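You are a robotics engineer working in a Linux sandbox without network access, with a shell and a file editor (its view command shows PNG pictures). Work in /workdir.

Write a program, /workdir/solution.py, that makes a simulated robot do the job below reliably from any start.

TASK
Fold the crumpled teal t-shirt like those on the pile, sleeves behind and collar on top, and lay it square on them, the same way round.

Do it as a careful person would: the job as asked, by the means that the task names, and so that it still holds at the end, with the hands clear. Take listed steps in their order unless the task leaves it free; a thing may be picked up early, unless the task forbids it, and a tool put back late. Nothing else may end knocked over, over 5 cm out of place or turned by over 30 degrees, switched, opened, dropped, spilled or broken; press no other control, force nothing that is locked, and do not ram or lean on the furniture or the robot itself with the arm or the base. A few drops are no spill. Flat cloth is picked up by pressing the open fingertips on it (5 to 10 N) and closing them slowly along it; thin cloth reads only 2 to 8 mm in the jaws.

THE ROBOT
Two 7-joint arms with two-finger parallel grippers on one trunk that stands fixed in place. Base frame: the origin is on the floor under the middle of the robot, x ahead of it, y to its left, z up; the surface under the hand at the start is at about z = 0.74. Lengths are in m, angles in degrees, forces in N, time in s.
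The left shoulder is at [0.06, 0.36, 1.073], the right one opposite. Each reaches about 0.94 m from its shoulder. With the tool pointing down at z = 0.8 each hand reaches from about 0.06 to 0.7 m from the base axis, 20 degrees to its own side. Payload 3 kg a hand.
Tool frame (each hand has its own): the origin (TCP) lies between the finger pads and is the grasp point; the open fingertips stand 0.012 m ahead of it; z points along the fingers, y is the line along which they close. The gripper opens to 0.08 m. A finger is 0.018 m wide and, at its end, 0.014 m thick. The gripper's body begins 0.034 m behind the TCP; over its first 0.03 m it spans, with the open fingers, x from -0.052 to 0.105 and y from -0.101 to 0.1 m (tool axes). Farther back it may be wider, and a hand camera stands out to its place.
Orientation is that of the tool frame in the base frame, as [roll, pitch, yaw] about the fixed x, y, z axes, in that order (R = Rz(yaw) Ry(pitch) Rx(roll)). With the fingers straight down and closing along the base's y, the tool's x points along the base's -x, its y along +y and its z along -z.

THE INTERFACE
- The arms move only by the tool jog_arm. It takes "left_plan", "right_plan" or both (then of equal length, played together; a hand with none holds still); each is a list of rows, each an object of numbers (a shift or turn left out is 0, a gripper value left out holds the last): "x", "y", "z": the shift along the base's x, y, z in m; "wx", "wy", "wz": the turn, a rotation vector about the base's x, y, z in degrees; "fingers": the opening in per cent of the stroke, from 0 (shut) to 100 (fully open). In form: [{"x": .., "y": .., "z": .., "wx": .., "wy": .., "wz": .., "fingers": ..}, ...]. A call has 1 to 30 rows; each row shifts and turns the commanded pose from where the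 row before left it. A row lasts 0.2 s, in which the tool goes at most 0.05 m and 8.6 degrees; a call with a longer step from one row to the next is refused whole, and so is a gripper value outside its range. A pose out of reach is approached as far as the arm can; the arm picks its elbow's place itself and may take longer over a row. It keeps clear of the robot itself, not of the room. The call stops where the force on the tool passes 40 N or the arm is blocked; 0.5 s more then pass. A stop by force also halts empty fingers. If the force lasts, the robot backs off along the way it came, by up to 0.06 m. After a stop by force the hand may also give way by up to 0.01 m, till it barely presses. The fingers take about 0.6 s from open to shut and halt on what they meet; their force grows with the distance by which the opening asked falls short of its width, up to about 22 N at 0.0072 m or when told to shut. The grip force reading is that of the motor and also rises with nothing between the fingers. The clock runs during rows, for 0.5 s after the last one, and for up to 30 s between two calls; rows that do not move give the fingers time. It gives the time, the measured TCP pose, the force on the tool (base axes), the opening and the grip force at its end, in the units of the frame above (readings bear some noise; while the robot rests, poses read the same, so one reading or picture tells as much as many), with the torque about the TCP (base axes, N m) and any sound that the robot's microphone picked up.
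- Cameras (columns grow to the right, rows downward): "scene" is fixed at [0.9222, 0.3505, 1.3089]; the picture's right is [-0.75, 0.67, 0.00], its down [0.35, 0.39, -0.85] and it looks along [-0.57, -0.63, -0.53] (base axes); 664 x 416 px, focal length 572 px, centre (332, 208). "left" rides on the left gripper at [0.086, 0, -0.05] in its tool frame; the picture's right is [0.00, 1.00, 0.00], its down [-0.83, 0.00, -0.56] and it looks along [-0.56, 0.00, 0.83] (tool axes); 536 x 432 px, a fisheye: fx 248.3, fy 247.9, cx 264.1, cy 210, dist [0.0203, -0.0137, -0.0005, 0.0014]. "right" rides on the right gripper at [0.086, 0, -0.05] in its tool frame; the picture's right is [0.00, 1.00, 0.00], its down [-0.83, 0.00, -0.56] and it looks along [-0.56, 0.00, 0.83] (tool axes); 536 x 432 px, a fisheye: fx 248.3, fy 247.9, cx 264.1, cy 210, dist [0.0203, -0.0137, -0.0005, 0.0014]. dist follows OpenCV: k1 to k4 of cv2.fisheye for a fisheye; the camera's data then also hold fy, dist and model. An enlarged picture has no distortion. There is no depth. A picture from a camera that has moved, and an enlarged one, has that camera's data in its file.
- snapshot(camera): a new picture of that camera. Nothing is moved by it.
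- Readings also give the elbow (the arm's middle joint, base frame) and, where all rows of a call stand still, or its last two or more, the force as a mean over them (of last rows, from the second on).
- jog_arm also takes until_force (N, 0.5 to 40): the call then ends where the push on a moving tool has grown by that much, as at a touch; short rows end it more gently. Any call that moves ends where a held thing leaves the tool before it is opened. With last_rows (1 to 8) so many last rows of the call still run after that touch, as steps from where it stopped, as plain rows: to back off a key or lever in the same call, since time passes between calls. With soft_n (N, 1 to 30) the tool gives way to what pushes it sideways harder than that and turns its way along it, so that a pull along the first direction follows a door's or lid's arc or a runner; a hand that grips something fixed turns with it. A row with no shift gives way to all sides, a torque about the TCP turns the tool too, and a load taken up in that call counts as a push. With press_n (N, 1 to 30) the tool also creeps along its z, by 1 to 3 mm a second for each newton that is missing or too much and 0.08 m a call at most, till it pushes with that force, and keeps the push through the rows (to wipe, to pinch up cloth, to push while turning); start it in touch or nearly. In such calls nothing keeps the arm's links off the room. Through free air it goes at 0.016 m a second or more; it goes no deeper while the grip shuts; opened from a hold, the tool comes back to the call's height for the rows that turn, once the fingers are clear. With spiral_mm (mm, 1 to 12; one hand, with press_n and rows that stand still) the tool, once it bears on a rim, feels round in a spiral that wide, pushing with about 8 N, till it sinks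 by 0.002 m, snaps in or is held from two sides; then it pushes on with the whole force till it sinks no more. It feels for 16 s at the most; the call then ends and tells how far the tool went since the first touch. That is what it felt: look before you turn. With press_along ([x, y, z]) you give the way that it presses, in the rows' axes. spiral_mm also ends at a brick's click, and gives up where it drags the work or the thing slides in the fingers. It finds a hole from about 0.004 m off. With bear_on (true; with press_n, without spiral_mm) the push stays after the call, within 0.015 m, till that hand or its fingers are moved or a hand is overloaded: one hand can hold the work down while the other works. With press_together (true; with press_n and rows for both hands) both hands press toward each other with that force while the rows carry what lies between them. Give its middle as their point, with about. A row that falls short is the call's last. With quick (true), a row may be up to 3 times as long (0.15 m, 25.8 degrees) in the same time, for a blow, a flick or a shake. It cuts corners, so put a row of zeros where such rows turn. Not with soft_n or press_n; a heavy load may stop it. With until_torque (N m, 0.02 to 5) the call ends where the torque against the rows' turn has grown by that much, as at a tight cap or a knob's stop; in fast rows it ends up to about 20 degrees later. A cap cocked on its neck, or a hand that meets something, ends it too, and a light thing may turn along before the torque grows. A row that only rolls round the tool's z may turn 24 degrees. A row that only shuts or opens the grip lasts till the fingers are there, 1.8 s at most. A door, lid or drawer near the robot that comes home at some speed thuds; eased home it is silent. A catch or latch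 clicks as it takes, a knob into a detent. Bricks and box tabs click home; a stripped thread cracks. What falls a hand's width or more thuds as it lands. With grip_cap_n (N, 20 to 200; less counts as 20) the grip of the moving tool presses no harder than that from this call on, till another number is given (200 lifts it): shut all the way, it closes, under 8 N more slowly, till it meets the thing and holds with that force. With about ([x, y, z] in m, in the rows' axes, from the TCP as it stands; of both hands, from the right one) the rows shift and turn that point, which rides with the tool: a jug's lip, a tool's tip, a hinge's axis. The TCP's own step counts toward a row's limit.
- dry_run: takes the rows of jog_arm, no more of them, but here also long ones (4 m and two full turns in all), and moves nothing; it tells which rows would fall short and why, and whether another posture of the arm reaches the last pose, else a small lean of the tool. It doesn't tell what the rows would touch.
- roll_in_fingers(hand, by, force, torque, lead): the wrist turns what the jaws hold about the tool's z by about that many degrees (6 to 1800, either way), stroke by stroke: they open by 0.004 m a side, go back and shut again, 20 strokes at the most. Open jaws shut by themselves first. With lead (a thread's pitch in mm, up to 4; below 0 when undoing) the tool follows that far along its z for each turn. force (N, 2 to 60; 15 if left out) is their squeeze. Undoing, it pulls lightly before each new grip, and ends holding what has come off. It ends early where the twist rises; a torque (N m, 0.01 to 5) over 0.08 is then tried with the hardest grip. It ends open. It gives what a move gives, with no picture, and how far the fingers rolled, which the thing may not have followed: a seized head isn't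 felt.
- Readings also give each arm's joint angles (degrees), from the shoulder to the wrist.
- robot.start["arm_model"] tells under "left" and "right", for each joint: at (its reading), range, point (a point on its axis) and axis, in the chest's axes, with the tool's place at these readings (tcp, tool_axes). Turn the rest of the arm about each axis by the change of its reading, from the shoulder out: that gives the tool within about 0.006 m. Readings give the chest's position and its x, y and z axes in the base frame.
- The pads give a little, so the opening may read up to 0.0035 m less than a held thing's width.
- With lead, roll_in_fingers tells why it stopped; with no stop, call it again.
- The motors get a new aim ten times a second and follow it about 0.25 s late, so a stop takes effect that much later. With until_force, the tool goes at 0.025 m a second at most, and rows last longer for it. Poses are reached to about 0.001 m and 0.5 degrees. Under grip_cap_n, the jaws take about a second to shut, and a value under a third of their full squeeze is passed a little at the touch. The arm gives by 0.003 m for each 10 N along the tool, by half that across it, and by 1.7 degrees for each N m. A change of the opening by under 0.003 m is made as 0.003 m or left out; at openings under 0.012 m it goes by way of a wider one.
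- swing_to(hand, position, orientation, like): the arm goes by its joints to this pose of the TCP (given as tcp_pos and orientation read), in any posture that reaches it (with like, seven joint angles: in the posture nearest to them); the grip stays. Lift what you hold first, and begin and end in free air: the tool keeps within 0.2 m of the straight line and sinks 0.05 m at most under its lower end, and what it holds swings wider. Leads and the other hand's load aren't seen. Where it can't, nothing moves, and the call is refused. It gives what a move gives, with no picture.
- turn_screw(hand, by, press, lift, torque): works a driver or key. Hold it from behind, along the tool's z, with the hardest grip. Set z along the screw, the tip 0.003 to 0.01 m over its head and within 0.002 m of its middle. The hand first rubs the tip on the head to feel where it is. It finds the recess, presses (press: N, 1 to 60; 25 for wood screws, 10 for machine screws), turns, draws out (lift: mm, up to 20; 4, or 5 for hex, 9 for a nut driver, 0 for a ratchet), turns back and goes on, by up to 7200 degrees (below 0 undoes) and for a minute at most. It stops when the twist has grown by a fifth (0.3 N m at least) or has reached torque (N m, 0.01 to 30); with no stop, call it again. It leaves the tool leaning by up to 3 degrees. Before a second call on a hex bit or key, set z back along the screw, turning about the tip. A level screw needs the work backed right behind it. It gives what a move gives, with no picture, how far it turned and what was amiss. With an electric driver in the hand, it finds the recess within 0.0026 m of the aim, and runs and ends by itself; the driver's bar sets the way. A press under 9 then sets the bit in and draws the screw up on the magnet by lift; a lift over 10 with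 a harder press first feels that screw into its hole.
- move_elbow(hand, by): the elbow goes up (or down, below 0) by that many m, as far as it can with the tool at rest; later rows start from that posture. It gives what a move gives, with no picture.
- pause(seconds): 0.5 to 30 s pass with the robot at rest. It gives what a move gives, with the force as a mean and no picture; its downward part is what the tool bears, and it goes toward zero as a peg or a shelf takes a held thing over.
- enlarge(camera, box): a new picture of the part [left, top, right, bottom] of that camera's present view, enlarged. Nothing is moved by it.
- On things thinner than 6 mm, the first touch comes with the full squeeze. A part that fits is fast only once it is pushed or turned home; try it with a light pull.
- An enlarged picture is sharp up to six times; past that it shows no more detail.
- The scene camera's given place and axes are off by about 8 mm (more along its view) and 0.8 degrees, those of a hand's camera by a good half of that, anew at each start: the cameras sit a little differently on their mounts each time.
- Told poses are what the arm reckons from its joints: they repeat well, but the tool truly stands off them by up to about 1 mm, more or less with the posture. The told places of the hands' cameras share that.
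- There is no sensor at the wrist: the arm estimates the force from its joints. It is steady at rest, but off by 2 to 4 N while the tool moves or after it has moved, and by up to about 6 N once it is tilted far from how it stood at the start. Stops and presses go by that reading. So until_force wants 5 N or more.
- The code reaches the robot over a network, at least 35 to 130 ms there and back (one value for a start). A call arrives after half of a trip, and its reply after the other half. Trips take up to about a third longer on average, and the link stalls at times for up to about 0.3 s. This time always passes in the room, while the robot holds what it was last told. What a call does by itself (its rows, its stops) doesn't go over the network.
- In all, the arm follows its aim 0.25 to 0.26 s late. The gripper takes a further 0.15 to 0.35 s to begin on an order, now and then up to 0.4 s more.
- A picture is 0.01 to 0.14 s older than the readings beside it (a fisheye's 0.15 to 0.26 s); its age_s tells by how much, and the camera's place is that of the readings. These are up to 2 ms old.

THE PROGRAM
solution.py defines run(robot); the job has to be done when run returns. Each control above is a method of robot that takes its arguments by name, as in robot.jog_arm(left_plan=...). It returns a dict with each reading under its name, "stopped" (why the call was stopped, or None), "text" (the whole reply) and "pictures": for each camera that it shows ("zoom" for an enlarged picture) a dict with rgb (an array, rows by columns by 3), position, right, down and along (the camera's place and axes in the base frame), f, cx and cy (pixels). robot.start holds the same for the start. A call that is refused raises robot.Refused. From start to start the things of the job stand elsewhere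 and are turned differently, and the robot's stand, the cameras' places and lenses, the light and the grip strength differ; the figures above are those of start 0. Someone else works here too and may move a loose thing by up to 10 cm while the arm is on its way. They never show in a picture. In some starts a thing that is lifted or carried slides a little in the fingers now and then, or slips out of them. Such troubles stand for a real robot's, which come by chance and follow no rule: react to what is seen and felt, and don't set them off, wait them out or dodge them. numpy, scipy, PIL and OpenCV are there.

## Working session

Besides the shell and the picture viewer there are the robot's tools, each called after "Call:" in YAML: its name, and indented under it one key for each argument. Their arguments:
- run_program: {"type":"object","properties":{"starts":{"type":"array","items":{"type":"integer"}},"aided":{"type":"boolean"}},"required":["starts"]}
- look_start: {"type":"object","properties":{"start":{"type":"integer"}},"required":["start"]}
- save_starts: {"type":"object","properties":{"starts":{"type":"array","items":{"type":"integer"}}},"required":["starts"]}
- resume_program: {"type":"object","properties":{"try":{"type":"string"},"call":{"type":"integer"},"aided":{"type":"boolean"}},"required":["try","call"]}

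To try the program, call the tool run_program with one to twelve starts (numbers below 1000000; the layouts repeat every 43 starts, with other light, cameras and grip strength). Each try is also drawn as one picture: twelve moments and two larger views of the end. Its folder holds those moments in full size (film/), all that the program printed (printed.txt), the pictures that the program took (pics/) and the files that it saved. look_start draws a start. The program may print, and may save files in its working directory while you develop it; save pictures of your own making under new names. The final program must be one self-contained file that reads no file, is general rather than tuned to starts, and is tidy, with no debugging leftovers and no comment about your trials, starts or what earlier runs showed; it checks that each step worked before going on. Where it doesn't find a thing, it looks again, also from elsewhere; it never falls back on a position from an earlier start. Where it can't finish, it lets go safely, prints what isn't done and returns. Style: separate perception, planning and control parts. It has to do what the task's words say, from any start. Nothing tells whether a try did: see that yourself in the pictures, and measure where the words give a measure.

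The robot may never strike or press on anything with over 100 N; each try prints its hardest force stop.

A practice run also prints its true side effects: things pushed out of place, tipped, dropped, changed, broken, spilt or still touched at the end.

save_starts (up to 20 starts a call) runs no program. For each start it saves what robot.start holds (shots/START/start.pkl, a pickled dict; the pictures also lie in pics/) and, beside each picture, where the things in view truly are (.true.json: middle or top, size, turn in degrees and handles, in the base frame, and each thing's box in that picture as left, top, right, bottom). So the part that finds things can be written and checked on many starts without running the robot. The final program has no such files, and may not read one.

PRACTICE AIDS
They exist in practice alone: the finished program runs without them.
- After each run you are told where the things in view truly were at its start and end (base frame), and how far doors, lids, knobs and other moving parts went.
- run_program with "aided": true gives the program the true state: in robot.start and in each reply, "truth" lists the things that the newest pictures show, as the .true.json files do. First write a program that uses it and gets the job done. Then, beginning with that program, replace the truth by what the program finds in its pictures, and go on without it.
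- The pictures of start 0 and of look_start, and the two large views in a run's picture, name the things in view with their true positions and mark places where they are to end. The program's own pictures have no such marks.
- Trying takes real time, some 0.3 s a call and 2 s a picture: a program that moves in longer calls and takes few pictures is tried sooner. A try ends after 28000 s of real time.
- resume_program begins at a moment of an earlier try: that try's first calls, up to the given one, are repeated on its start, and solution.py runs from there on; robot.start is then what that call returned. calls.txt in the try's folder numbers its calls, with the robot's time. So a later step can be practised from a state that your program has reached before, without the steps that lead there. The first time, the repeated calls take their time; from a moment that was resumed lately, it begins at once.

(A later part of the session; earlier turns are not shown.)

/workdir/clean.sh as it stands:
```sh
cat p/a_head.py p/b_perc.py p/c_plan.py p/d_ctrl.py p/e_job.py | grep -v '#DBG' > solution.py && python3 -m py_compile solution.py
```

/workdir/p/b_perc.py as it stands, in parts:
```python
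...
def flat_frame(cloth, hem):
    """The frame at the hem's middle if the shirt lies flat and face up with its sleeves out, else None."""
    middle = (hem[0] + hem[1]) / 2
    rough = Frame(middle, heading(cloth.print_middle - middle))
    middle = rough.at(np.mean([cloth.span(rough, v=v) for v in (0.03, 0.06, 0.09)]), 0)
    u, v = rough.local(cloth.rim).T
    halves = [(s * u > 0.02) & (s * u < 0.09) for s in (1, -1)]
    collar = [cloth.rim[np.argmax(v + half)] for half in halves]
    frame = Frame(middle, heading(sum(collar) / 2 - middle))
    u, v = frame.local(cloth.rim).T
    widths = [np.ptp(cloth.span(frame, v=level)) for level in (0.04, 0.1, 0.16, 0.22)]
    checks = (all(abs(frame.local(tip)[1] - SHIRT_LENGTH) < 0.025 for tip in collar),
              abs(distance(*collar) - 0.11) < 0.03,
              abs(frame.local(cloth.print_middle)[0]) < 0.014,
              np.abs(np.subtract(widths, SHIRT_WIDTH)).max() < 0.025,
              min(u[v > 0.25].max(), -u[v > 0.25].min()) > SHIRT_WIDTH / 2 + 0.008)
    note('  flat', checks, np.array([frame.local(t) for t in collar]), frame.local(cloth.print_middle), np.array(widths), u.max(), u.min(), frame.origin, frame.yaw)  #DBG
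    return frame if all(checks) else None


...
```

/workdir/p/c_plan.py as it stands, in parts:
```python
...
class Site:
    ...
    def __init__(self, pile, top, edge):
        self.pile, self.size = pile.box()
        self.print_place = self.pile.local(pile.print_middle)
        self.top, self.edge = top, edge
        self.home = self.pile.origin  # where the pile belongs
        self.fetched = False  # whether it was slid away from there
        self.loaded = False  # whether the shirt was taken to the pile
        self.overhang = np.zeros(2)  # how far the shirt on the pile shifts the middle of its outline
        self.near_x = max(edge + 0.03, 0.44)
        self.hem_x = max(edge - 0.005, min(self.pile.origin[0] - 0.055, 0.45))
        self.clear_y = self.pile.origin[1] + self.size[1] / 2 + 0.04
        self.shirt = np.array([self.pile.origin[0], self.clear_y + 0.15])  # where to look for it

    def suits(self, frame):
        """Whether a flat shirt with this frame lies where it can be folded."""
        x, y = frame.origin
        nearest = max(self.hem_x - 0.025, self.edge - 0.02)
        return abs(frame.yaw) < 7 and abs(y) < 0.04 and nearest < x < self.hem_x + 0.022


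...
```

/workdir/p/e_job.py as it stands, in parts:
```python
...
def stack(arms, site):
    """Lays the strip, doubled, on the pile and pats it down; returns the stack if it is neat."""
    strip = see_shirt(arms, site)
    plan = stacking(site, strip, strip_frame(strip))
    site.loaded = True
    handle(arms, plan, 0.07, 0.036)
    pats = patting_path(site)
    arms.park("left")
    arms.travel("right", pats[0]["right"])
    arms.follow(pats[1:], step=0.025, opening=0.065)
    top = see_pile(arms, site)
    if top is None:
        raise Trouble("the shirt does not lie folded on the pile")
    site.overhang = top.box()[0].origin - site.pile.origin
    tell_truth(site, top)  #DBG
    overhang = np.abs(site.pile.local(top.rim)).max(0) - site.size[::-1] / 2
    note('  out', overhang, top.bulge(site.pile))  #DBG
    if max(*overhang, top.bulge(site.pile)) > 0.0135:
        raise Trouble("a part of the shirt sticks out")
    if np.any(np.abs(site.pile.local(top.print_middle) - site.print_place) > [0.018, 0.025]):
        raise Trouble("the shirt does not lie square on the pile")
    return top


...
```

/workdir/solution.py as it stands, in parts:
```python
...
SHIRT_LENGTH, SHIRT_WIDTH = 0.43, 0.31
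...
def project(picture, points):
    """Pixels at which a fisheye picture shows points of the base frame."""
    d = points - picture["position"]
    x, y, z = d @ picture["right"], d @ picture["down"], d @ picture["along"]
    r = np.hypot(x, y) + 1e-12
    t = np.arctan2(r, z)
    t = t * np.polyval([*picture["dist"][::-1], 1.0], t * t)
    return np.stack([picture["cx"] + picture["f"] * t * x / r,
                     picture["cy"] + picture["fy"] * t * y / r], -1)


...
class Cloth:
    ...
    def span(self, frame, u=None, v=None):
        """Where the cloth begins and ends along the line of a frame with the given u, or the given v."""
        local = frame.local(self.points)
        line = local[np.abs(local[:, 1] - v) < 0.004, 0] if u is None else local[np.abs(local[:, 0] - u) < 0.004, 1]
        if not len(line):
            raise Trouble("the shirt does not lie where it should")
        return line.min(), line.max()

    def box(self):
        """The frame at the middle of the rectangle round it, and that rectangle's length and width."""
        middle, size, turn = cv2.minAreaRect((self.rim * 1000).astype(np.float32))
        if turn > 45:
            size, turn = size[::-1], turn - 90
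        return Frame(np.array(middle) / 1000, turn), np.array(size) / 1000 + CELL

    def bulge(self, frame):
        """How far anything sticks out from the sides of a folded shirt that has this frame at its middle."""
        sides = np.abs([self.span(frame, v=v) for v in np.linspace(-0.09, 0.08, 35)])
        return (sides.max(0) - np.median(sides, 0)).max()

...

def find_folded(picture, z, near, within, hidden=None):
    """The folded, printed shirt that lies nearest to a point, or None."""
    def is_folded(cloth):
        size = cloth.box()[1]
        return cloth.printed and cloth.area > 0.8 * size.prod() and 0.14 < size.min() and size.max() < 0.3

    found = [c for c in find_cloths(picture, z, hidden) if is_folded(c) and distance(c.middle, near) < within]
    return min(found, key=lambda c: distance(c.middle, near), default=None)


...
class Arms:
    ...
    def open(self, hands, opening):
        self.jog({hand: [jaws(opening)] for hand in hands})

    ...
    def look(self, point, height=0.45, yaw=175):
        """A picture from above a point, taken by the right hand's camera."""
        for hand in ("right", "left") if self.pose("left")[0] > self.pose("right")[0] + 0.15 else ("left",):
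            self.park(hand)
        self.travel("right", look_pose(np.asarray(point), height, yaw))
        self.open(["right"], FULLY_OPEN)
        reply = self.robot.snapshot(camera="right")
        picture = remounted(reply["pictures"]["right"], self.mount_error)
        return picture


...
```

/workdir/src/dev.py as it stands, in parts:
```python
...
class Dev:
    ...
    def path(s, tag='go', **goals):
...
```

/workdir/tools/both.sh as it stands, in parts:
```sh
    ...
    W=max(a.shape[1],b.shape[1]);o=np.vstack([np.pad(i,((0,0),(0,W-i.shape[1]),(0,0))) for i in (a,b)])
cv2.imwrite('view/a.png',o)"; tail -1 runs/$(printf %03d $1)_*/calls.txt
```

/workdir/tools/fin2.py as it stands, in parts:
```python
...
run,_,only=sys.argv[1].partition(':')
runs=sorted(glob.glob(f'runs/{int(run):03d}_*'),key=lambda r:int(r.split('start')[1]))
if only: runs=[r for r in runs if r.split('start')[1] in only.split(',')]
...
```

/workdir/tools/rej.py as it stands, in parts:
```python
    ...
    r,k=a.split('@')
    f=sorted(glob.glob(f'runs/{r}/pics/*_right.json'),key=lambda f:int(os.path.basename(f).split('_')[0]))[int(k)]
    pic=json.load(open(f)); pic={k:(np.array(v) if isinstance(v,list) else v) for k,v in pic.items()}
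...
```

Call:
run_program:
  starts: [239,240,241,242,243,244,245,246,247,248,249,250]
  aided: false

```text
start 239: the program ran to its end; ended at 1034 s after 424 calls; force stops 0; side effects: none; picture: runs/081_start239/film.png
truly, at the start (base frame, m): teal t-shirt middle [0.549, -0.08, 0.766], its own corners (two of the hem, then the upper outer ends) [[0.469, -0.162, 0.742], [0.505, 0.009, 0.747], [0.551, -0.037, 0.741], [0.532, -0.122, 0.741]], the middle of its top edge [0.583, -0.017, 0.751], 22% lying open; folded teal t-shirt middle [0.5, -0.397, 0.771], turned -89.0 degrees; folded teal t-shirt middle [0.51, -0.393, 0.75], turned -91.0 degrees
truly, at the end (base frame, m): teal t-shirt middle [0.468, -0.391, 0.797], its own corners (two of the hem, then the upper outer ends) [[0.516, -0.321, 0.791], [0.512, -0.423, 0.783], [0.512, -0.409, 0.783], [0.51, -0.365, 0.783]], the middle of its top edge [0.588, -0.398, 0.783], 27% lying open; folded teal t-shirt middle [0.487, -0.395, 0.771], turned -92.0 degrees; folded teal t-shirt middle [0.497, -0.399, 0.75], turned -93.0 degrees
This go failed: a part of the shirt sticks out.
The shirt lies folded on the pile.

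start 240: the program ran to its end; ended at 434 s after 179 calls; force stops 0; side effects: none; picture: runs/081_start240/film.png
truly, at the start (base frame, m): teal t-shirt middle [0.692, -0.257, 0.766], its own corners (two of the hem, then the upper outer ends) [[0.675, -0.37, 0.742], [0.605, -0.211, 0.747], [0.669, -0.222, 0.741], [0.703, -0.302, 0.741]], the middle of its top edge [0.683, -0.186, 0.751], 22% lying open; folded teal t-shirt middle [0.6, -0.547, 0.771], turned -89.0 degrees; folded teal t-shirt middle [0.61, -0.543, 0.75], turned -91.0 degrees
truly, at the end (base frame, m): teal t-shirt middle [0.585, -0.542, 0.797], its own corners (two of the hem, then the upper outer ends) [[0.655, -0.489, 0.783], [0.628, -0.564, 0.784], [0.643, -0.564, 0.784], [0.635, -0.516, 0.796]], the middle of its top edge [0.71, -0.553, 0.783], 28% lying open; shaft oiler middle [0.455, 0.638, 0.781], turned -97.0 degrees; grease pot middle [0.523, 0.638, 0.763], turned -83.0 degrees
Spreading the shirt anew: stopped in row 4 (left hand): the held thing left the tool; the commanded pose is now the measured one.
The shirt lies folded on the pile.

start 241: the program ran to its end; ended at 403 s after 164 calls; force stops 0; side effects: none; picture: runs/081_start241/film.png
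truly, at the start (base frame, m): teal t-shirt middle [0.615, -0.15, 0.766], its own corners (two of the hem, then the upper outer ends) [[0.593, -0.263, 0.742], [0.529, -0.101, 0.747], [0.593, -0.114, 0.741], [0.624, -0.196, 0.741]], the middle of its top edge [0.608, -0.08, 0.751], 22% lying open; folded teal t-shirt middle [0.55, -0.447, 0.771], turned -89.0 degrees; folded teal t-shirt middle [0.56, -0.443, 0.75], turned -91.0 degrees
truly, at the end (base frame, m): teal t-shirt middle [0.532, -0.437, 0.796], its own corners (two of the hem, then the upper outer ends) [[0.594, -0.371, 0.785], [0.58, -0.481, 0.787], [0.589, -0.464, 0.787], [0.588, -0.429, 0.783]], the middle of its top edge [0.659, -0.431, 0.783], 29% lying open; folded teal t-shirt middle [0.547, -0.442, 0.771], turned -92.0 degrees; folded teal t-shirt middle [0.555, -0.447, 0.75], turned -94.0 degrees
The shirt lies folded on the pile.

start 242: the program ran to its end; ended at 403 s after 156 calls; force stops 0; side effects: none; picture: runs/081_start242/film.png
truly, at the start (base frame, m): teal t-shirt middle [0.443, -0.282, 0.766], its own corners (two of the hem, then the upper outer ends) [[0.389, -0.383, 0.742], [0.377, -0.209, 0.747], [0.433, -0.241, 0.741], [0.438, -0.328, 0.741]], the middle of its top edge [0.458, -0.213, 0.751], 22% lying open; folded teal t-shirt middle [0.45, -0.547, 0.771], turned -89.0 degrees; folded teal t-shirt middle [0.46, -0.543, 0.75], turned -91.0 degrees
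truly, at the end (base frame, m): teal t-shirt middle [0.434, -0.541, 0.798], its own corners (two of the hem, then the upper outer ends) [[0.509, -0.489, 0.783], [0.496, -0.573, 0.783], [0.482, -0.575, 0.795], [0.484, -0.529, 0.783]], the middle of its top edge [0.554, -0.541, 0.783], 27% lying open; shaft oiler middle [0.305, 0.638, 0.781], turned -97.0 degrees; grease pot middle [0.373, 0.638, 0.763], turned -83.0 degrees; cell tester middle [0.441, 0.638, 0.772], turned -76.0 degrees; folded teal t-shirt middle [0.45, -0.544, 0.771], turned -92.0 degrees; receiver battery middle [0.509, 0.638, 0.768], turned -104.0 degrees; folded teal t-shirt middle [0.456, -0.548, 0.75], turned -93.0 degrees
The shirt lies folded on the pile.

start 243: the program ran to its end; ended at 863 s after 333 calls; force stops 0; side effects: none; picture: runs/081_start243/film.png
truly, at the start (base frame, m): teal t-shirt middle [0.65, -0.151, 0.766], its own corners (two of the hem, then the upper outer ends) [[0.623, -0.262, 0.742], [0.567, -0.097, 0.747], [0.63, -0.114, 0.741], [0.657, -0.196, 0.741]], the middle of its top edge [0.647, -0.08, 0.751], 22% lying open; folded teal t-shirt middle [0.65, -0.447, 0.771], turned -89.0 degrees; folded teal t-shirt middle [0.66, -0.443, 0.75], turned -91.0 degrees
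truly, at the end (base frame, m): teal t-shirt middle [0.628, -0.443, 0.796], its own corners (two of the hem, then the upper outer ends) [[0.721, -0.386, 0.786], [0.684, -0.471, 0.783], [0.672, -0.454, 0.79], [0.675, -0.417, 0.787]], the middle of its top edge [0.745, -0.455, 0.783], 29% lying open
This go failed: a part of the shirt sticks out.
The shirt lies folded on the pile.

start 244: the program ran to its end; ended at 367 s after 148 calls; force stops 0; side effects: none; picture: runs/081_start244/film.png
truly, at the start (base frame, m): teal t-shirt middle [0.633, -0.179, 0.766], its own corners (two of the hem, then the upper outer ends) [[0.627, -0.294, 0.742], [0.542, -0.142, 0.747], [0.606, -0.146, 0.741], [0.648, -0.223, 0.741]], the middle of its top edge [0.617, -0.11, 0.751], 22% lying open; folded teal t-shirt middle [0.55, -0.497, 0.771], turned -89.0 degrees; folded teal t-shirt middle [0.56, -0.493, 0.75], turned -91.0 degrees
truly, at the end (base frame, m): teal t-shirt middle [0.537, -0.486, 0.798], its own corners (two of the hem, then the upper outer ends) [[0.614, -0.417, 0.786], [0.595, -0.513, 0.783], [0.567, -0.487, 0.79], [0.585, -0.451, 0.799]], the middle of its top edge [0.658, -0.487, 0.783], 26% lying open; shaft oiler middle [0.405, 0.688, 0.781], turned -97.0 degrees; folded teal t-shirt middle [0.55, -0.496, 0.771], turned -92.0 degrees; grease pot middle [0.473, 0.688, 0.763], turned -83.0 degrees; folded teal t-shirt middle [0.557, -0.5, 0.75], turned -93.0 degrees
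The shirt lies folded on the pile.

start 245: the program ran to its end; ended at 360 s after 156 calls; force stops 0; side effects: none; picture: runs/081_start245/film.png
truly, at the start (base frame, m): teal t-shirt middle [0.617, -0.095, 0.766], its own corners (two of the hem, then the upper outer ends) [[0.59, -0.206, 0.742], [0.535, -0.041, 0.747], [0.598, -0.057, 0.741], [0.624, -0.14, 0.741]], the middle of its top edge [0.615, -0.024, 0.751], 22% lying open; folded teal t-shirt middle [0.6, -0.397, 0.771], turned -89.0 degrees; folded teal t-shirt middle [0.61, -0.393, 0.75], turned -91.0 degrees
truly, at the end (base frame, m): teal t-shirt middle [0.584, -0.388, 0.796], its own corners (two of the hem, then the upper outer ends) [[0.644, -0.372, 0.786], [0.628, -0.444, 0.786], [0.642, -0.393, 0.783], [0.648, -0.354, 0.789]], the middle of its top edge [0.714, -0.387, 0.784], 30% lying open; folded teal t-shirt middle [0.599, -0.394, 0.771], turned -92.0 degrees; folded teal t-shirt middle [0.606, -0.399, 0.75], turned -93.0 degrees
The shirt lies folded on the pile.

start 246: the program ran to its end; ended at 397 s after 162 calls; force stops 0; side effects: none; picture: runs/081_start246/film.png
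truly, at the start (base frame, m): teal t-shirt middle [0.662, -0.181, 0.766], its own corners (two of the hem, then the upper outer ends) [[0.593, -0.273, 0.742], [0.607, -0.099, 0.747], [0.658, -0.139, 0.741], [0.65, -0.225, 0.741]], the middle of its top edge [0.687, -0.115, 0.751], 22% lying open; folded teal t-shirt middle [0.6, -0.497, 0.771], turned -89.0 degrees; folded teal t-shirt middle [0.61, -0.493, 0.75], turned -91.0 degrees
truly, at the end (base frame, m): teal t-shirt middle [0.587, -0.491, 0.795], its own corners (two of the hem, then the upper outer ends) [[0.67, -0.416, 0.788], [0.667, -0.523, 0.789], [0.645, -0.519, 0.791], [0.644, -0.454, 0.787]], the middle of its top edge [0.703, -0.5, 0.783], 28% lying open; shaft oiler middle [0.455, 0.688, 0.781], turned -97.0 degrees
Spreading the shirt anew: stopped in row 3 (left hand): the held thing left the tool; the commanded pose is now the measured one.
The shirt lies folded on the pile.

start 247: the program ran to its end; ended at 374 s after 149 calls; force stops 0; side effects: none; picture: runs/081_start247/film.png
truly, at the start (base frame, m): teal t-shirt middle [0.5, -0.166, 0.766], its own corners (two of the hem, then the upper outer ends) [[0.433, -0.259, 0.742], [0.444, -0.085, 0.747], [0.496, -0.124, 0.741], [0.489, -0.21, 0.741]], the middle of its top edge [0.524, -0.099, 0.751], 22% lying open; folded teal t-shirt middle [0.5, -0.497, 0.771], turned -89.0 degrees; folded teal t-shirt middle [0.51, -0.493, 0.75], turned -91.0 degrees
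truly, at the end (base frame, m): teal t-shirt middle [0.488, -0.491, 0.797], its own corners (two of the hem, then the upper outer ends) [[0.559, -0.444, 0.794], [0.535, -0.528, 0.787], [0.518, -0.491, 0.794], [0.543, -0.452, 0.792]], the middle of its top edge [0.615, -0.505, 0.784], 28% lying open; folded teal t-shirt middle [0.499, -0.494, 0.771], turned -92.0 degrees; shaft oiler middle [0.355, 0.688, 0.781], turned -97.0 degrees; folded teal t-shirt middle [0.506, -0.498, 0.75], turned -93.0 degrees; grease pot middle [0.423, 0.688, 0.763], turned -83.0 degrees; cell tester middle [0.491, 0.688, 0.772], turned -76.0 degrees
The shirt lies folded on the pile.

start 248: the program ran to its end; ended at 410 s after 164 calls; force stops 0; side effects: none; picture: runs/081_start248/film.png
truly, at the start (base frame, m): teal t-shirt middle [0.516, -0.119, 0.766], its own corners (two of the hem, then the upper outer ends) [[0.495, -0.232, 0.742], [0.43, -0.07, 0.747], [0.494, -0.083, 0.741], [0.525, -0.164, 0.741]], the middle of its top edge [0.509, -0.049, 0.751], 22% lying open; folded teal t-shirt middle [0.5, -0.447, 0.771], turned -89.0 degrees; folded teal t-shirt middle [0.51, -0.443, 0.75], turned -91.0 degrees
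truly, at the end (base frame, m): teal t-shirt middle [0.487, -0.439, 0.795], its own corners (two of the hem, then the upper outer ends) [[0.555, -0.402, 0.793], [0.553, -0.451, 0.787], [0.519, -0.441, 0.793], [0.549, -0.428, 0.786]], the middle of its top edge [0.605, -0.451, 0.783], 29% lying open; folded teal t-shirt middle [0.498, -0.441, 0.771], turned -92.0 degrees; folded teal t-shirt middle [0.505, -0.447, 0.75], turned -93.0 degrees
The shirt lies folded on the pile.

start 249: the program ran to its end; ended at 445 s after 173 calls; force stops 0; side effects: none; picture: runs/081_start249/film.png
truly, at the start (base frame, m): teal t-shirt middle [0.765, -0.263, 0.766], its own corners (two of the hem, then the upper outer ends) [[0.68, -0.341, 0.742], [0.725, -0.173, 0.747], [0.769, -0.221, 0.741], [0.745, -0.305, 0.741]], the middle of its top edge [0.802, -0.203, 0.751], 22% lying open; folded teal t-shirt middle [0.7, -0.547, 0.771], turned -89.0 degrees
truly, at the end (base frame, m): teal t-shirt middle [0.687, -0.547, 0.797], its own corners (two of the hem, then the upper outer ends) [[0.771, -0.507, 0.784], [0.751, -0.594, 0.789], [0.731, -0.565, 0.789], [0.749, -0.522, 0.793]], the middle of its top edge [0.805, -0.558, 0.788], 27% lying open; shaft oiler middle [0.555, 0.638, 0.781], turned -97.0 degrees
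The shirt lies folded on the pile.

start 250: the program ran to its end; ended at 367 s after 148 calls; force stops 0; side effects: none; picture: runs/081_start250/film.png
truly, at the start (base frame, m): teal t-shirt middle [0.428, -0.154, 0.766], its own corners (two of the hem, then the upper outer ends) [[0.339, -0.227, 0.742], [0.394, -0.061, 0.747], [0.434, -0.112, 0.741], [0.406, -0.195, 0.741]], the middle of its top edge [0.468, -0.096, 0.751], 22% lying open; folded teal t-shirt middle [0.45, -0.447, 0.771], turned -89.0 degrees; folded teal t-shirt middle [0.46, -0.443, 0.75], turned -91.0 degrees
truly, at the end (base frame, m): teal t-shirt middle [0.429, -0.439, 0.797], its own corners (two of the hem, then the upper outer ends) [[0.506, -0.372, 0.785], [0.481, -0.451, 0.783], [0.478, -0.434, 0.783], [0.492, -0.409, 0.783]], the middle of its top edge [0.553, -0.448, 0.783], 27% lying open; folded teal t-shirt middle [0.449, -0.442, 0.771], turned -92.0 degrees; folded teal t-shirt middle [0.456, -0.448, 0.75], turned -93.0 degrees
The shirt lies folded on the pile.
```

```bash
cd /workdir && COLS=6 python3 tools/fin2.py 81 320 | cut -c1-70
```

```text
081_start239 43 size [0.226 0.19 ] yaw -4.6 bulge 0.008 | This go fail
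081_start240 22 size [0.232 0.187] yaw -1.1 bulge 0.007 | Spreading th
081_start241 21 size [0.233 0.202] yaw -2.3 bulge 0.009 | The shirt li
081_start242 20 size [0.238 0.186] yaw 0.0 bulge 0.004 | The shirt lie
081_start243 36 size [0.223 0.186] yaw -2.4 bulge 0.005 | This go fail
081_start244 19 size [0.226 0.182] yaw 0.0 bulge 0.006 | The shirt lie
081_start245 20 size [0.235 0.191] yaw -2.3 bulge 0.009 | The shirt li
081_start246 20 size [0.226 0.2  ] yaw 0.0 bulge 0.016 | Spreading the
081_start247 19 size [0.237 0.174] yaw -1.5 bulge 0.004 | The shirt li
081_start248 21 size [0.232 0.194] yaw -3.4 bulge 0.007 | The shirt li
081_start249 22 size [0.227 0.19 ] yaw -2.6 bulge 0.009 | The shirt li
081_start250 19 size [0.236 0.187] yaw -1.1 bulge 0.005 | The shirt li
```

View /workdir/view/a.png

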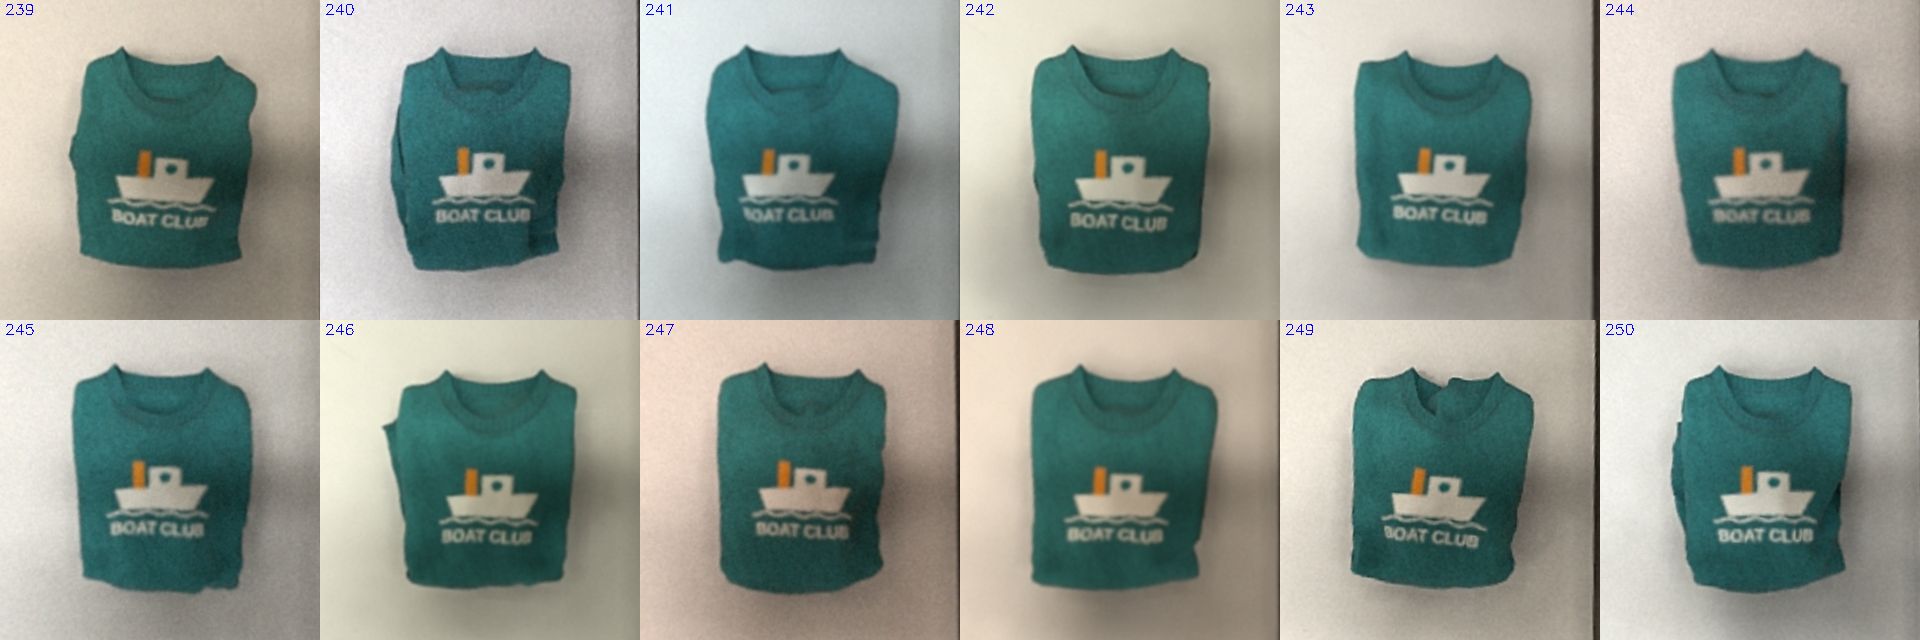

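```bash
cd /workdir && cat > tools/bul.py <<'EOF'
import sys,glob,os,json,cv2,numpy as np
G={}; exec(open('solution.py').read(),G)
def load(f):
    pic=json.load(open(f)); pic={k:(np.array(v) if isinstance(v,list) else v) for k,v in pic.items()}
    pic['rgb']=cv2.imread(f[:-4]+'png')[...,::-1].copy(); return pic
for run in sys.argv[1:]:
  for r in sorted(glob.glob(f'runs/{int(run):03d}_*')):
    fs=sorted(glob.glob(r+'/pics/*_right.json'),key=lambda f:int(os.path.basename(f).split('_')[0]))
    L=[l.split() for l in open(r+'/calls.txt')]; s=[int(l[0]) for l in L if l[-1]=='snapshot']
    k=max(k for k in range(1,len(s)) if s[k]-s[k-1]>=14)+1
    out=[]
    for f in (fs[k],fs[-1]):
        pic=load(f); c=G['find_folded'](pic,0.799,pic['position'][:2],0.25); b=c.box()[0]
        sides=np.abs([c.span(b,v=v) for v in np.linspace(-0.09,0.08,35)])
        from scipy import ndimage
        tab=(sides-ndimage.grey_opening(sides,size=(15,1),mode='nearest')).max()
        out.append(f"yaw {b.yaw:5.1f} box {c.bulge(b)*1000:4.1f} +2 {c.bulge(G['Frame'](b.origin,b.yaw+2))*1000:4.1f} -2 {c.bulge(G['Frame'](b.origin,b.yaw-2))*1000:4.1f} tab {tab*1000:4.1f}")
    print(r[-3:],' | '.join(out))
EOF
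python3 tools/bul.py 72 78 81
```

```text
215 yaw   7.6 box  5.4 +2  7.4 -2  4.9 tab  6.1 | yaw   3.5 box  5.3 +2  8.0 -2  4.8 tab  7.1
216 yaw   6.1 box  4.5 +2  3.9 -2  7.0 tab  3.0 | yaw   2.4 box  5.1 +2  4.7 -2  5.6 tab  3.2
217 yaw   1.2 box  5.1 +2  7.0 -2  7.1 tab  2.9 | yaw  -2.4 box  5.0 +2  7.4 -2  7.2 tab  2.7
218 yaw   0.0 box  8.0 +2  6.6 -2 10.3 tab  6.0 | yaw  -2.2 box  6.6 +2  4.3 -2  8.8 tab  5.5
219 yaw   1.3 box  6.9 +2  5.3 -2  7.0 tab  1.8 | yaw  -1.1 box  7.2 +2  5.3 -2  9.3 tab  2.5
220 yaw   2.6 box  6.3 +2  5.2 -2  7.6 tab  6.3 | yaw   0.0 box  4.0 +2  3.4 -2  6.2 tab  4.0
221 yaw   0.0 box  6.0 +2  5.5 -2  8.9 tab  4.0 | yaw  -2.7 box  6.6 +2  5.2 -2  6.3 tab  3.6
222 yaw   0.0 box 10.0 +2  7.6 -2 11.0 tab  4.0 | yaw   0.0 box  6.0 +2  8.3 -2  9.0 tab  4.0
223 yaw   0.0 box  4.0 +2  5.7 -2  5.4 tab  4.0 | yaw  -3.7 box  4.7 +2  6.4 -2  6.3 tab  5.6
224 yaw   0.0 box  4.0 +2  5.4 -2  3.2 tab  6.0 | yaw  -3.4 box  5.9 +2  5.2 -2  4.4 tab  6.1
225 yaw   0.0 box  6.0 +2  8.8 -2  4.0 tab  2.0 | yaw  -3.2 box  6.2 +2  8.6 -2  4.7 tab  2.7
226 yaw   0.0 box 10.0 +2 11.5 -2  8.7 tab 12.0 | yaw  -1.8 box 12.7 +2 14.1 -2 11.3 tab 13.5
227 yaw   0.0 box  6.0 +2  4.6 -2  6.3 tab  2.0 | yaw  -4.6 box  7.8 +2  6.2 -2  7.0 tab  3.3
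228 yaw   1.2 box  9.1 +2  8.4 -2 10.6 tab  9.4 | yaw   0.0 box  8.0 +2  7.4 -2  9.7 tab  8.0
229 yaw   3.4 box  7.4 +2  9.3 -2  8.4 tab  1.8 | yaw   0.0 box  8.0 +2  8.6 -2  6.9 tab  2.0
230 yaw   0.0 box  8.0 +2  8.7 -2 10.9 tab  6.0 | yaw  -2.9 box  8.0 +2  8.7 -2  9.3 tab  6.3
231 yaw   2.3 box  3.6 +2  2.8 -2  3.8 tab  5.0 | yaw   0.0 box  2.0 +2  2.9 -2  3.8 tab  2.0
232 yaw   3.6 box  3.0 +2  5.6 -2  5.2 tab  6.5 | yaw   0.0 box  2.0 +2  4.9 -2  5.0 tab  6.0
233 yaw   0.0 box 12.0 +2 11.3 -2 13.4 tab 10.0 | yaw  -3.6 box 10.6 +2 10.9 -2 11.8 tab  9.6
234 yaw   4.2 box  4.8 +2  5.4 -2  6.8 tab  9.0 | yaw   0.0 box  4.0 +2  4.0 -2  5.0 tab  6.0
235 yaw   3.5 box  2.8 +2  4.1 -2  4.6 tab  5.2 | yaw   0.0 box  2.0 +2  4.3 -2  4.8 tab  4.0
236 yaw   2.4 box  6.1 +2  5.5 -2  7.7 tab  4.1 | yaw  -1.2 box  5.4 +2  5.1 -2  7.5 tab  4.3
237 yaw   1.3 box  5.0 +2  7.7 -2  7.0 tab  5.4 | yaw  -2.2 box  4.8 +2  7.7 -2  6.6 tab  5.2
238 yaw   0.0 box  6.0 +2  7.0 -2  8.6 tab  2.0 | yaw  -2.2 box  5.1 +2  5.7 -2  7.6 tab  1.6
239 yaw  -2.2 box  7.5 +2  9.8 -2  5.9 tab  8.1 | yaw  -4.6 box  8.0 +2  9.4 -2  6.1 tab  8.3
240 yaw   2.4 box  5.3 +2  7.5 -2  3.8 tab  3.2 | yaw  -1.1 box  6.7 +2  9.0 -2  4.8 tab  3.7
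241 yaw   0.0 box  8.0 +2  8.2 -2  8.0 tab  2.0 | yaw  -2.3 box  9.3 +2  9.7 -2  8.1 tab  4.9
242 yaw   0.0 box  6.0 +2  5.9 -2  8.9 tab  2.0 | yaw   0.0 box  4.0 +2  6.8 -2  5.0 tab  2.0
243 yaw   1.2 box  6.5 +2  4.5 -2  9.0 tab  3.7 | yaw  -2.4 box  4.9 +2  5.6 -2  7.2 tab  2.7
244 yaw   2.3 box  9.0 +2  6.4 -2  9.6 tab  2.5 | yaw   0.0 box  6.0 +2  4.6 -2  6.8 tab  2.0
245 yaw   1.2 box  8.7 +2  6.4 -2  9.2 tab  1.8 | yaw  -2.3 box  8.8 +2  6.4 -2 11.0 tab  2.7
246 yaw   3.4 box 11.8 +2 10.4 -2 12.8 tab 11.1 | yaw   0.0 box 16.0 +2 13.3 -2 15.1 tab 14.0
247 yaw   2.8 box  3.1 +2  5.0 -2  5.8 tab  4.9 | yaw  -1.5 box  4.1 +2  4.8 -2  7.1 tab  4.5
248 yaw   0.0 box  6.0 +2  8.6 -2  8.9 tab  4.0 | yaw  -3.4 box  7.2 +2 10.0 -2  7.7 tab  5.5
249 yaw   0.0 box 10.0 +2 12.5 -2  7.8 tab  4.0 | yaw  -2.6 box  8.6 +2 11.2 -2  6.5 tab  3.3
250 yaw   1.3 box  7.2 +2  7.5 -2  7.2 tab  9.2 | yaw  -1.1 box  5.4 +2  9.2 -2  5.8 tab  8.6
```

```bash
cd /workdir && python3 - <<'EOF'
import sys; sys.path.insert(0,'tools'); from ed import *
sub('p/e_job.py','''    if max(*overhang, top.bulge(site.pile)) > 0.0135:
''','''    if overhang.max() > 0.0135 or top.bulge(site.pile) > 0.011:
''')
sub('p/b_perc.py','''              min(u[v > 0.25].max(), -u[v > 0.25].min()) > SHIRT_WIDTH / 2 + 0.008)
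''','''              all(np.any((s * u > SHIRT_WIDTH / 2 + 0.008) & (v > 0.25)) for s in (1, -1)))
''')
sub('p/c_plan.py','''        self.clear_y = self.pile.origin[1] + self.size[1] / 2 + 0.04
''','')
sub('p/c_plan.py','''    def suits(self, frame):
''','''    @property
    def clear_y(self):
        """The y at which the table is clear of the pile."""
        return self.pile.origin[1] + self.size[1] / 2 + 0.04

    def suits(self, frame):
''')
EOF
sh clean.sh; python3 tools/lint.py; diff sol_081.py solution.py; grep -n "#" solution.py | cut -c1-150; cp solution.py sol_082.py
```

```text
unused def run
undefined set()
265c265
<               min(u[v > 0.25].max(), -u[v > 0.25].min()) > SHIRT_WIDTH / 2 + 0.008)
---
>               all(np.any((s * u > SHIRT_WIDTH / 2 + 0.008) & (v > 0.25)) for s in (1, -1)))
383d382
<         self.clear_y = self.pile.origin[1] + self.size[1] / 2 + 0.04
385a385,389
>     @property
>     def clear_y(self):
>         """The y at which the table is clear of the pile."""
>         return self.pile.origin[1] + self.size[1] / 2 + 0.04
> 
951c955
<     if max(*overhang, top.bulge(site.pile)) > 0.0135:
---
>     if overhang.max() > 0.0135 or top.bulge(site.pile) > 0.011:
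18:FINGERTIP = 0.014  # the TCP's height over what the fingertips rest on
62:# ---------------------------------------------------------------- perception
240:                misfit += 0.012 * abs(frame.up[1])  # a side edge can look much the same
276:# ------------------------------------------------------------------ planning
277:# A pose is [x, y, z, yaw, lean x, lean y]: the fingers point down, turned by
278:# yaw, and then lean by so many degrees towards the base's x and y.
279:# A path is a list of {hand: pose}.
283:FARTHEST_X = 0.862  # up to here a hand can fold cloth across the robot's middle
377:        self.home = self.pile.origin  # where the pile belongs
378:        self.fetched = False  # whether it was slid away from there
379:        self.loaded = False  # whether the shirt was taken to the pile
380:        self.overhang = np.zeros(2)  # how far the shirt on the pile shifts the middle of its outline
383:        self.shirt = np.array([self.pile.origin[0], self.clear_y + 0.15])  # where to look for it
402:        self.turn = turn  # how far the hand turns once the cloth hangs
403:        self.swivel = swivel  # how far the elbow is to stand out
535:        poses[near][4:] += 15 * rise * frame.up  # this takes the near wrist out of the far arm's way
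548:    half = max(np.ptp(edges) / 2 - 0.031, 0.049)  # so far in that the jaws also hold the flaps beneath
549:    # Leaning hands and a wide left elbow keep the arms apart; the right hand's camera has to clear the pile.
609:# ------------------------------------------------------------------- control
736:# ------------------------------------------------------------------- the job
739:LYING_Z = TABLE_Z + 0.01  # the height of a spread shirt's outline
740:PILE_Z = TABLE_Z + 0.044  # about that of the pile's top
846:        hem = None if done[-1:] == ["turn"] else find_hem(cloth)  # turning over tucks a corner in
929:    if distance(site.pile.origin, site.home) > 0.035:  # someone else has moved it
```

Call:
run_program:
  starts: [251,252,253,254,255,256,257,1000,5021,31337,77777,424242]
  aided: false

```text
start 251: the program ran to its end; ended at 384 s after 157 calls; force stops 0; side effects: none; picture: runs/082_start251/film.png
truly, at the start (base frame, m): teal t-shirt middle [0.492, -0.149, 0.766], its own corners (two of the hem, then the upper outer ends) [[0.428, -0.245, 0.742], [0.433, -0.071, 0.747], [0.486, -0.108, 0.741], [0.483, -0.195, 0.741]], the middle of its top edge [0.513, -0.082, 0.751], 22% lying open; folded teal t-shirt middle [0.5, -0.447, 0.771], turned -89.0 degrees; folded teal t-shirt middle [0.51, -0.443, 0.75], turned -91.0 degrees
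truly, at the end (base frame, m): teal t-shirt middle [0.488, -0.444, 0.796], its own corners (two of the hem, then the upper outer ends) [[0.556, -0.396, 0.785], [0.518, -0.457, 0.785], [0.531, -0.477, 0.791], [0.539, -0.415, 0.783]], the middle of its top edge [0.611, -0.446, 0.784], 29% lying open; folded teal t-shirt middle [0.498, -0.444, 0.771], turned -92.0 degrees; folded teal t-shirt middle [0.505, -0.448, 0.75], turned -93.0 degrees
The shirt lies folded on the pile.

start 252: the program ran to its end; ended at 1102 s after 437 calls; force stops 0; side effects: none; picture: runs/082_start252/film.png
truly, at the start (base frame, m): teal t-shirt middle [0.481, -0.112, 0.766], its own corners (two of the hem, then the upper outer ends) [[0.445, -0.22, 0.742], [0.403, -0.051, 0.747], [0.465, -0.073, 0.741], [0.484, -0.158, 0.741]], the middle of its top edge [0.484, -0.041, 0.751], 22% lying open; folded teal t-shirt middle [0.5, -0.397, 0.771], turned -89.0 degrees; folded teal t-shirt middle [0.51, -0.393, 0.75], turned -91.0 degrees
truly, at the end (base frame, m): teal t-shirt middle [0.471, -0.388, 0.797], its own corners (two of the hem, then the upper outer ends) [[0.517, -0.324, 0.798], [0.534, -0.455, 0.785], [0.523, -0.415, 0.785], [0.515, -0.372, 0.789]], the middle of its top edge [0.589, -0.393, 0.784], 28% lying open; folded teal t-shirt middle [0.489, -0.391, 0.771], turned -93.0 degrees; folded teal t-shirt middle [0.499, -0.396, 0.75], turned -93.0 degrees
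This go failed: a part of the shirt sticks out.
The shirt lies folded on the pile.

start 253: the program ran to its end; ended at 393 s after 157 calls; force stops 0; side effects: none; picture: runs/082_start253/film.png
truly, at the start (base frame, m): teal t-shirt middle [0.557, -0.271, 0.766], its own corners (two of the hem, then the upper outer ends) [[0.483, -0.358, 0.742], [0.507, -0.186, 0.747], [0.556, -0.228, 0.741], [0.543, -0.314, 0.741]], the middle of its top edge [0.586, -0.206, 0.751], 22% lying open; folded teal t-shirt middle [0.5, -0.547, 0.771], turned -89.0 degrees; folded teal t-shirt middle [0.51, -0.543, 0.75], turned -91.0 degrees
truly, at the end (base frame, m): teal t-shirt middle [0.483, -0.544, 0.796], its own corners (two of the hem, then the upper outer ends) [[0.572, -0.489, 0.784], [0.545, -0.557, 0.791], [0.522, -0.555, 0.788], [0.538, -0.514, 0.787]], the middle of its top edge [0.599, -0.555, 0.783], 27% lying open; shaft oiler middle [0.355, 0.638, 0.781], turned -97.0 degrees; grease pot middle [0.423, 0.638, 0.763], turned -83.0 degrees; cell tester middle [0.491, 0.638, 0.772], turned -76.0 degrees; folded teal t-shirt middle [0.496, -0.542, 0.771], turned -92.0 degrees; receiver battery middle [0.559, 0.638, 0.768], turned -104.0 degrees
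The shirt lies folded on the pile.

start 254: the program ran to its end; ended at 394 s after 159 calls; force stops 0; side effects: none; picture: runs/082_start254/film.png
truly, at the start (base frame, m): teal t-shirt middle [0.542, -0.148, 0.766], its own corners (two of the hem, then the upper outer ends) [[0.483, -0.246, 0.742], [0.478, -0.072, 0.747], [0.533, -0.106, 0.741], [0.535, -0.193, 0.741]], the middle of its top edge [0.559, -0.079, 0.751], 22% lying open; folded teal t-shirt middle [0.55, -0.447, 0.771], turned -89.0 degrees; folded teal t-shirt middle [0.56, -0.443, 0.75], turned -91.0 degrees
truly, at the end (base frame, m): teal t-shirt middle [0.543, -0.446, 0.796], its own corners (two of the hem, then the upper outer ends) [[0.614, -0.398, 0.789], [0.632, -0.469, 0.788], [0.585, -0.445, 0.792], [0.605, -0.426, 0.786]], the middle of its top edge [0.657, -0.457, 0.783], 27% lying open; folded teal t-shirt middle [0.552, -0.445, 0.771], turned -92.0 degrees; folded teal t-shirt middle [0.56, -0.45, 0.75], turned -93.0 degrees
The shirt lies folded on the pile.

start 255: the program ran to its end; ended at 410 s after 157 calls; force stops 0; side effects: none; picture: runs/082_start255/film.png
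truly, at the start (base frame, m): teal t-shirt middle [0.585, -0.315, 0.766], its own corners (two of the hem, then the upper outer ends) [[0.546, -0.422, 0.742], [0.508, -0.252, 0.747], [0.569, -0.275, 0.741], [0.586, -0.361, 0.741]], the middle of its top edge [0.589, -0.244, 0.751], 22% lying open; folded teal t-shirt middle [0.6, -0.597, 0.771], turned -89.0 degrees; folded teal t-shirt middle [0.61, -0.593, 0.75], turned -91.0 degrees
truly, at the end (base frame, m): teal t-shirt middle [0.585, -0.594, 0.798], its own corners (two of the hem, then the upper outer ends) [[0.636, -0.571, 0.783], [0.618, -0.624, 0.783], [0.621, -0.617, 0.783], [0.647, -0.563, 0.788]], the middle of its top edge [0.717, -0.611, 0.783], 27% lying open; shaft oiler middle [0.455, 0.588, 0.781], turned -97.0 degrees; grease pot middle [0.523, 0.588, 0.763], turned -83.0 degrees; cell tester middle [0.591, 0.588, 0.772], turned -76.0 degrees
The shirt lies folded on the pile.

start 256: the program ran to its end; ended at 409 s after 156 calls; force stops 0; side effects: none; picture: runs/082_start256/film.png
truly, at the start (base frame, m): teal t-shirt middle [0.449, -0.266, 0.766], its own corners (two of the hem, then the upper outer ends) [[0.414, -0.375, 0.742], [0.371, -0.207, 0.747], [0.432, -0.228, 0.741], [0.453, -0.312, 0.741]], the middle of its top edge [0.452, -0.195, 0.751], 22% lying open; folded teal t-shirt middle [0.5, -0.547, 0.771], turned -89.0 degrees; folded teal t-shirt middle [0.51, -0.543, 0.75], turned -91.0 degrees
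truly, at the end (base frame, m): teal t-shirt middle [0.487, -0.54, 0.798], its own corners (two of the hem, then the upper outer ends) [[0.542, -0.496, 0.783], [0.525, -0.575, 0.79], [0.529, -0.547, 0.788], [0.539, -0.521, 0.786]], the middle of its top edge [0.607, -0.537, 0.791], 27% lying open; shaft oiler middle [0.355, 0.638, 0.781], turned -97.0 degrees; grease pot middle [0.423, 0.638, 0.763], turned -83.0 degrees; cell tester middle [0.491, 0.638, 0.772], turned -76.0 degrees; folded teal t-shirt middle [0.503, -0.544, 0.771], turned -92.0 degrees; receiver battery middle [0.559, 0.638, 0.768], turned -104.0 degrees
The shirt lies folded on the pile.

start 257: the program ran to its end; ended at 910 s after 359 calls; force stops 0; side effects: none; picture: runs/082_start257/film.png
truly, at the start (base frame, m): teal t-shirt middle [0.526, -0.214, 0.766], its own corners (two of the hem, then the upper outer ends) [[0.443, -0.293, 0.742], [0.485, -0.124, 0.747], [0.529, -0.172, 0.741], [0.507, -0.256, 0.741]], the middle of its top edge [0.561, -0.153, 0.751], 21% lying open; folded teal t-shirt middle [0.5, -0.497, 0.771], turned -89.0 degrees; folded teal t-shirt middle [0.51, -0.493, 0.75], turned -91.0 degrees
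truly, at the end (base frame, m): teal t-shirt middle [0.475, -0.485, 0.796], its own corners (two of the hem, then the upper outer ends) [[0.566, -0.464, 0.79], [0.5, -0.523, 0.783], [0.524, -0.499, 0.786], [0.536, -0.441, 0.797]], the middle of its top edge [0.597, -0.491, 0.783], 27% lying open; folded teal t-shirt middle [0.49, -0.49, 0.771], turned -92.0 degrees; folded teal t-shirt middle [0.5, -0.495, 0.75], turned -93.0 degrees; shaft oiler middle [0.355, 0.688, 0.781], turned -97.0 degrees; grease pot middle [0.423, 0.688, 0.763], turned -83.0 degrees; cell tester middle [0.491, 0.688, 0.772], turned -76.0 degrees
This go failed: a part of the shirt sticks out.
The shirt lies folded on the pile.

start 1000: the program ran to its end; ended at 386 s after 148 calls; force stops 0; side effects: none; picture: runs/082_start1000/film.png
truly, at the start (base frame, m): teal t-shirt middle [0.538, -0.243, 0.766], its own corners (two of the hem, then the upper outer ends) [[0.454, -0.321, 0.742], [0.498, -0.153, 0.747], [0.542, -0.201, 0.741], [0.518, -0.285, 0.741]], the middle of its top edge [0.574, -0.182, 0.751], 22% lying open; folded teal t-shirt middle [0.5, -0.547, 0.771], turned -89.0 degrees; folded teal t-shirt middle [0.51, -0.543, 0.75], turned -91.0 degrees
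truly, at the end (base frame, m): teal t-shirt middle [0.483, -0.543, 0.798], its own corners (two of the hem, then the upper outer ends) [[0.565, -0.514, 0.783], [0.53, -0.585, 0.785], [0.541, -0.564, 0.784], [0.548, -0.508, 0.793]], the middle of its top edge [0.602, -0.552, 0.783], 27% lying open; shaft oiler middle [0.355, 0.638, 0.781], turned -97.0 degrees; grease pot middle [0.423, 0.638, 0.763], turned -83.0 degrees; cell tester middle [0.491, 0.638, 0.772], turned -76.0 degrees; folded teal t-shirt middle [0.498, -0.545, 0.771], turned -92.0 degrees; receiver battery middle [0.559, 0.638, 0.768], turned -104.0 degrees
The shirt lies folded on the pile.

start 5021: the program ran to its end; ended at 389 s after 156 calls; force stops 0; side effects: none; picture: runs/082_start5021/film.png
truly, at the start (base frame, m): teal t-shirt middle [0.516, -0.119, 0.766], its own corners (two of the hem, then the upper outer ends) [[0.495, -0.232, 0.742], [0.43, -0.07, 0.747], [0.494, -0.083, 0.741], [0.525, -0.165, 0.741]], the middle of its top edge [0.509, -0.049, 0.751], 22% lying open; folded teal t-shirt middle [0.5, -0.447, 0.771], turned -89.0 degrees; folded teal t-shirt middle [0.51, -0.443, 0.75], turned -91.0 degrees
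truly, at the end (base frame, m): teal t-shirt middle [0.487, -0.438, 0.795], its own corners (two of the hem, then the upper outer ends) [[0.576, -0.375, 0.785], [0.56, -0.48, 0.787], [0.532, -0.445, 0.787], [0.541, -0.416, 0.794]], the middle of its top edge [0.603, -0.451, 0.786], 28% lying open; folded teal t-shirt middle [0.497, -0.442, 0.771], turned -92.0 degrees; folded teal t-shirt middle [0.505, -0.447, 0.75], turned -93.0 degrees
The shirt lies folded on the pile.

start 31337: the program ran to its end; ended at 376 s after 148 calls; force stops 0; side effects: none; picture: runs/082_start31337/film.png
truly, at the start (base frame, m): teal t-shirt middle [0.516, -0.119, 0.766], its own corners (two of the hem, then the upper outer ends) [[0.495, -0.232, 0.742], [0.43, -0.07, 0.747], [0.494, -0.083, 0.741], [0.525, -0.164, 0.741]], the middle of its top edge [0.509, -0.049, 0.751], 22% lying open; folded teal t-shirt middle [0.5, -0.447, 0.771], turned -89.0 degrees; folded teal t-shirt middle [0.51, -0.443, 0.75], turned -91.0 degrees
truly, at the end (base frame, m): teal t-shirt middle [0.489, -0.443, 0.796], its own corners (two of the hem, then the upper outer ends) [[0.557, -0.389, 0.795], [0.555, -0.471, 0.784], [0.524, -0.473, 0.801], [0.532, -0.426, 0.787]], the middle of its top edge [0.609, -0.449, 0.783], 27% lying open; folded teal t-shirt middle [0.495, -0.443, 0.771], turned -92.0 degrees; folded teal t-shirt middle [0.504, -0.449, 0.75], turned -93.0 degrees
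The shirt lies folded on the pile.

start 77777: the program ran to its end; ended at 382 s after 156 calls; force stops 0; side effects: none; picture: runs/082_start77777/film.png
truly, at the start (base frame, m): teal t-shirt middle [0.516, -0.119, 0.766], its own corners (two of the hem, then the upper outer ends) [[0.495, -0.232, 0.742], [0.43, -0.07, 0.747], [0.494, -0.083, 0.741], [0.525, -0.164, 0.741]], the middle of its top edge [0.509, -0.049, 0.751], 22% lying open; folded teal t-shirt middle [0.5, -0.447, 0.771], turned -89.0 degrees; folded teal t-shirt middle [0.51, -0.443, 0.75], turned -91.0 degrees
truly, at the end (base frame, m): teal t-shirt middle [0.49, -0.441, 0.796], its own corners (two of the hem, then the upper outer ends) [[0.554, -0.422, 0.783], [0.54, -0.477, 0.784], [0.534, -0.46, 0.797], [0.543, -0.43, 0.793]], the middle of its top edge [0.61, -0.445, 0.783], 28% lying open; folded teal t-shirt middle [0.499, -0.445, 0.771], turned -92.0 degrees; folded teal t-shirt middle [0.507, -0.449, 0.75], turned -93.0 degrees
The shirt lies folded on the pile.

start 424242: the program ran to its end; ended at 407 s after 164 calls; force stops 0; side effects: none; picture: runs/082_start424242/film.png
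truly, at the start (base frame, m): teal t-shirt middle [0.697, -0.194, 0.766], its own corners (two of the hem, then the upper outer ends) [[0.691, -0.309, 0.742], [0.605, -0.158, 0.747], [0.67, -0.162, 0.741], [0.712, -0.238, 0.741]], the middle of its top edge [0.68, -0.125, 0.751], 22% lying open; folded teal t-shirt middle [0.65, -0.497, 0.771], turned -89.0 degrees; folded teal t-shirt middle [0.66, -0.493, 0.75], turned -91.0 degrees
truly, at the end (base frame, m): teal t-shirt middle [0.641, -0.489, 0.797], its own corners (two of the hem, then the upper outer ends) [[0.713, -0.446, 0.79], [0.713, -0.524, 0.785], [0.689, -0.497, 0.798], [0.696, -0.471, 0.803]], the middle of its top edge [0.758, -0.481, 0.784], 28% lying open; shaft oiler middle [0.505, 0.688, 0.781], turned -97.0 degrees
The shirt lies folded on the pile.
```

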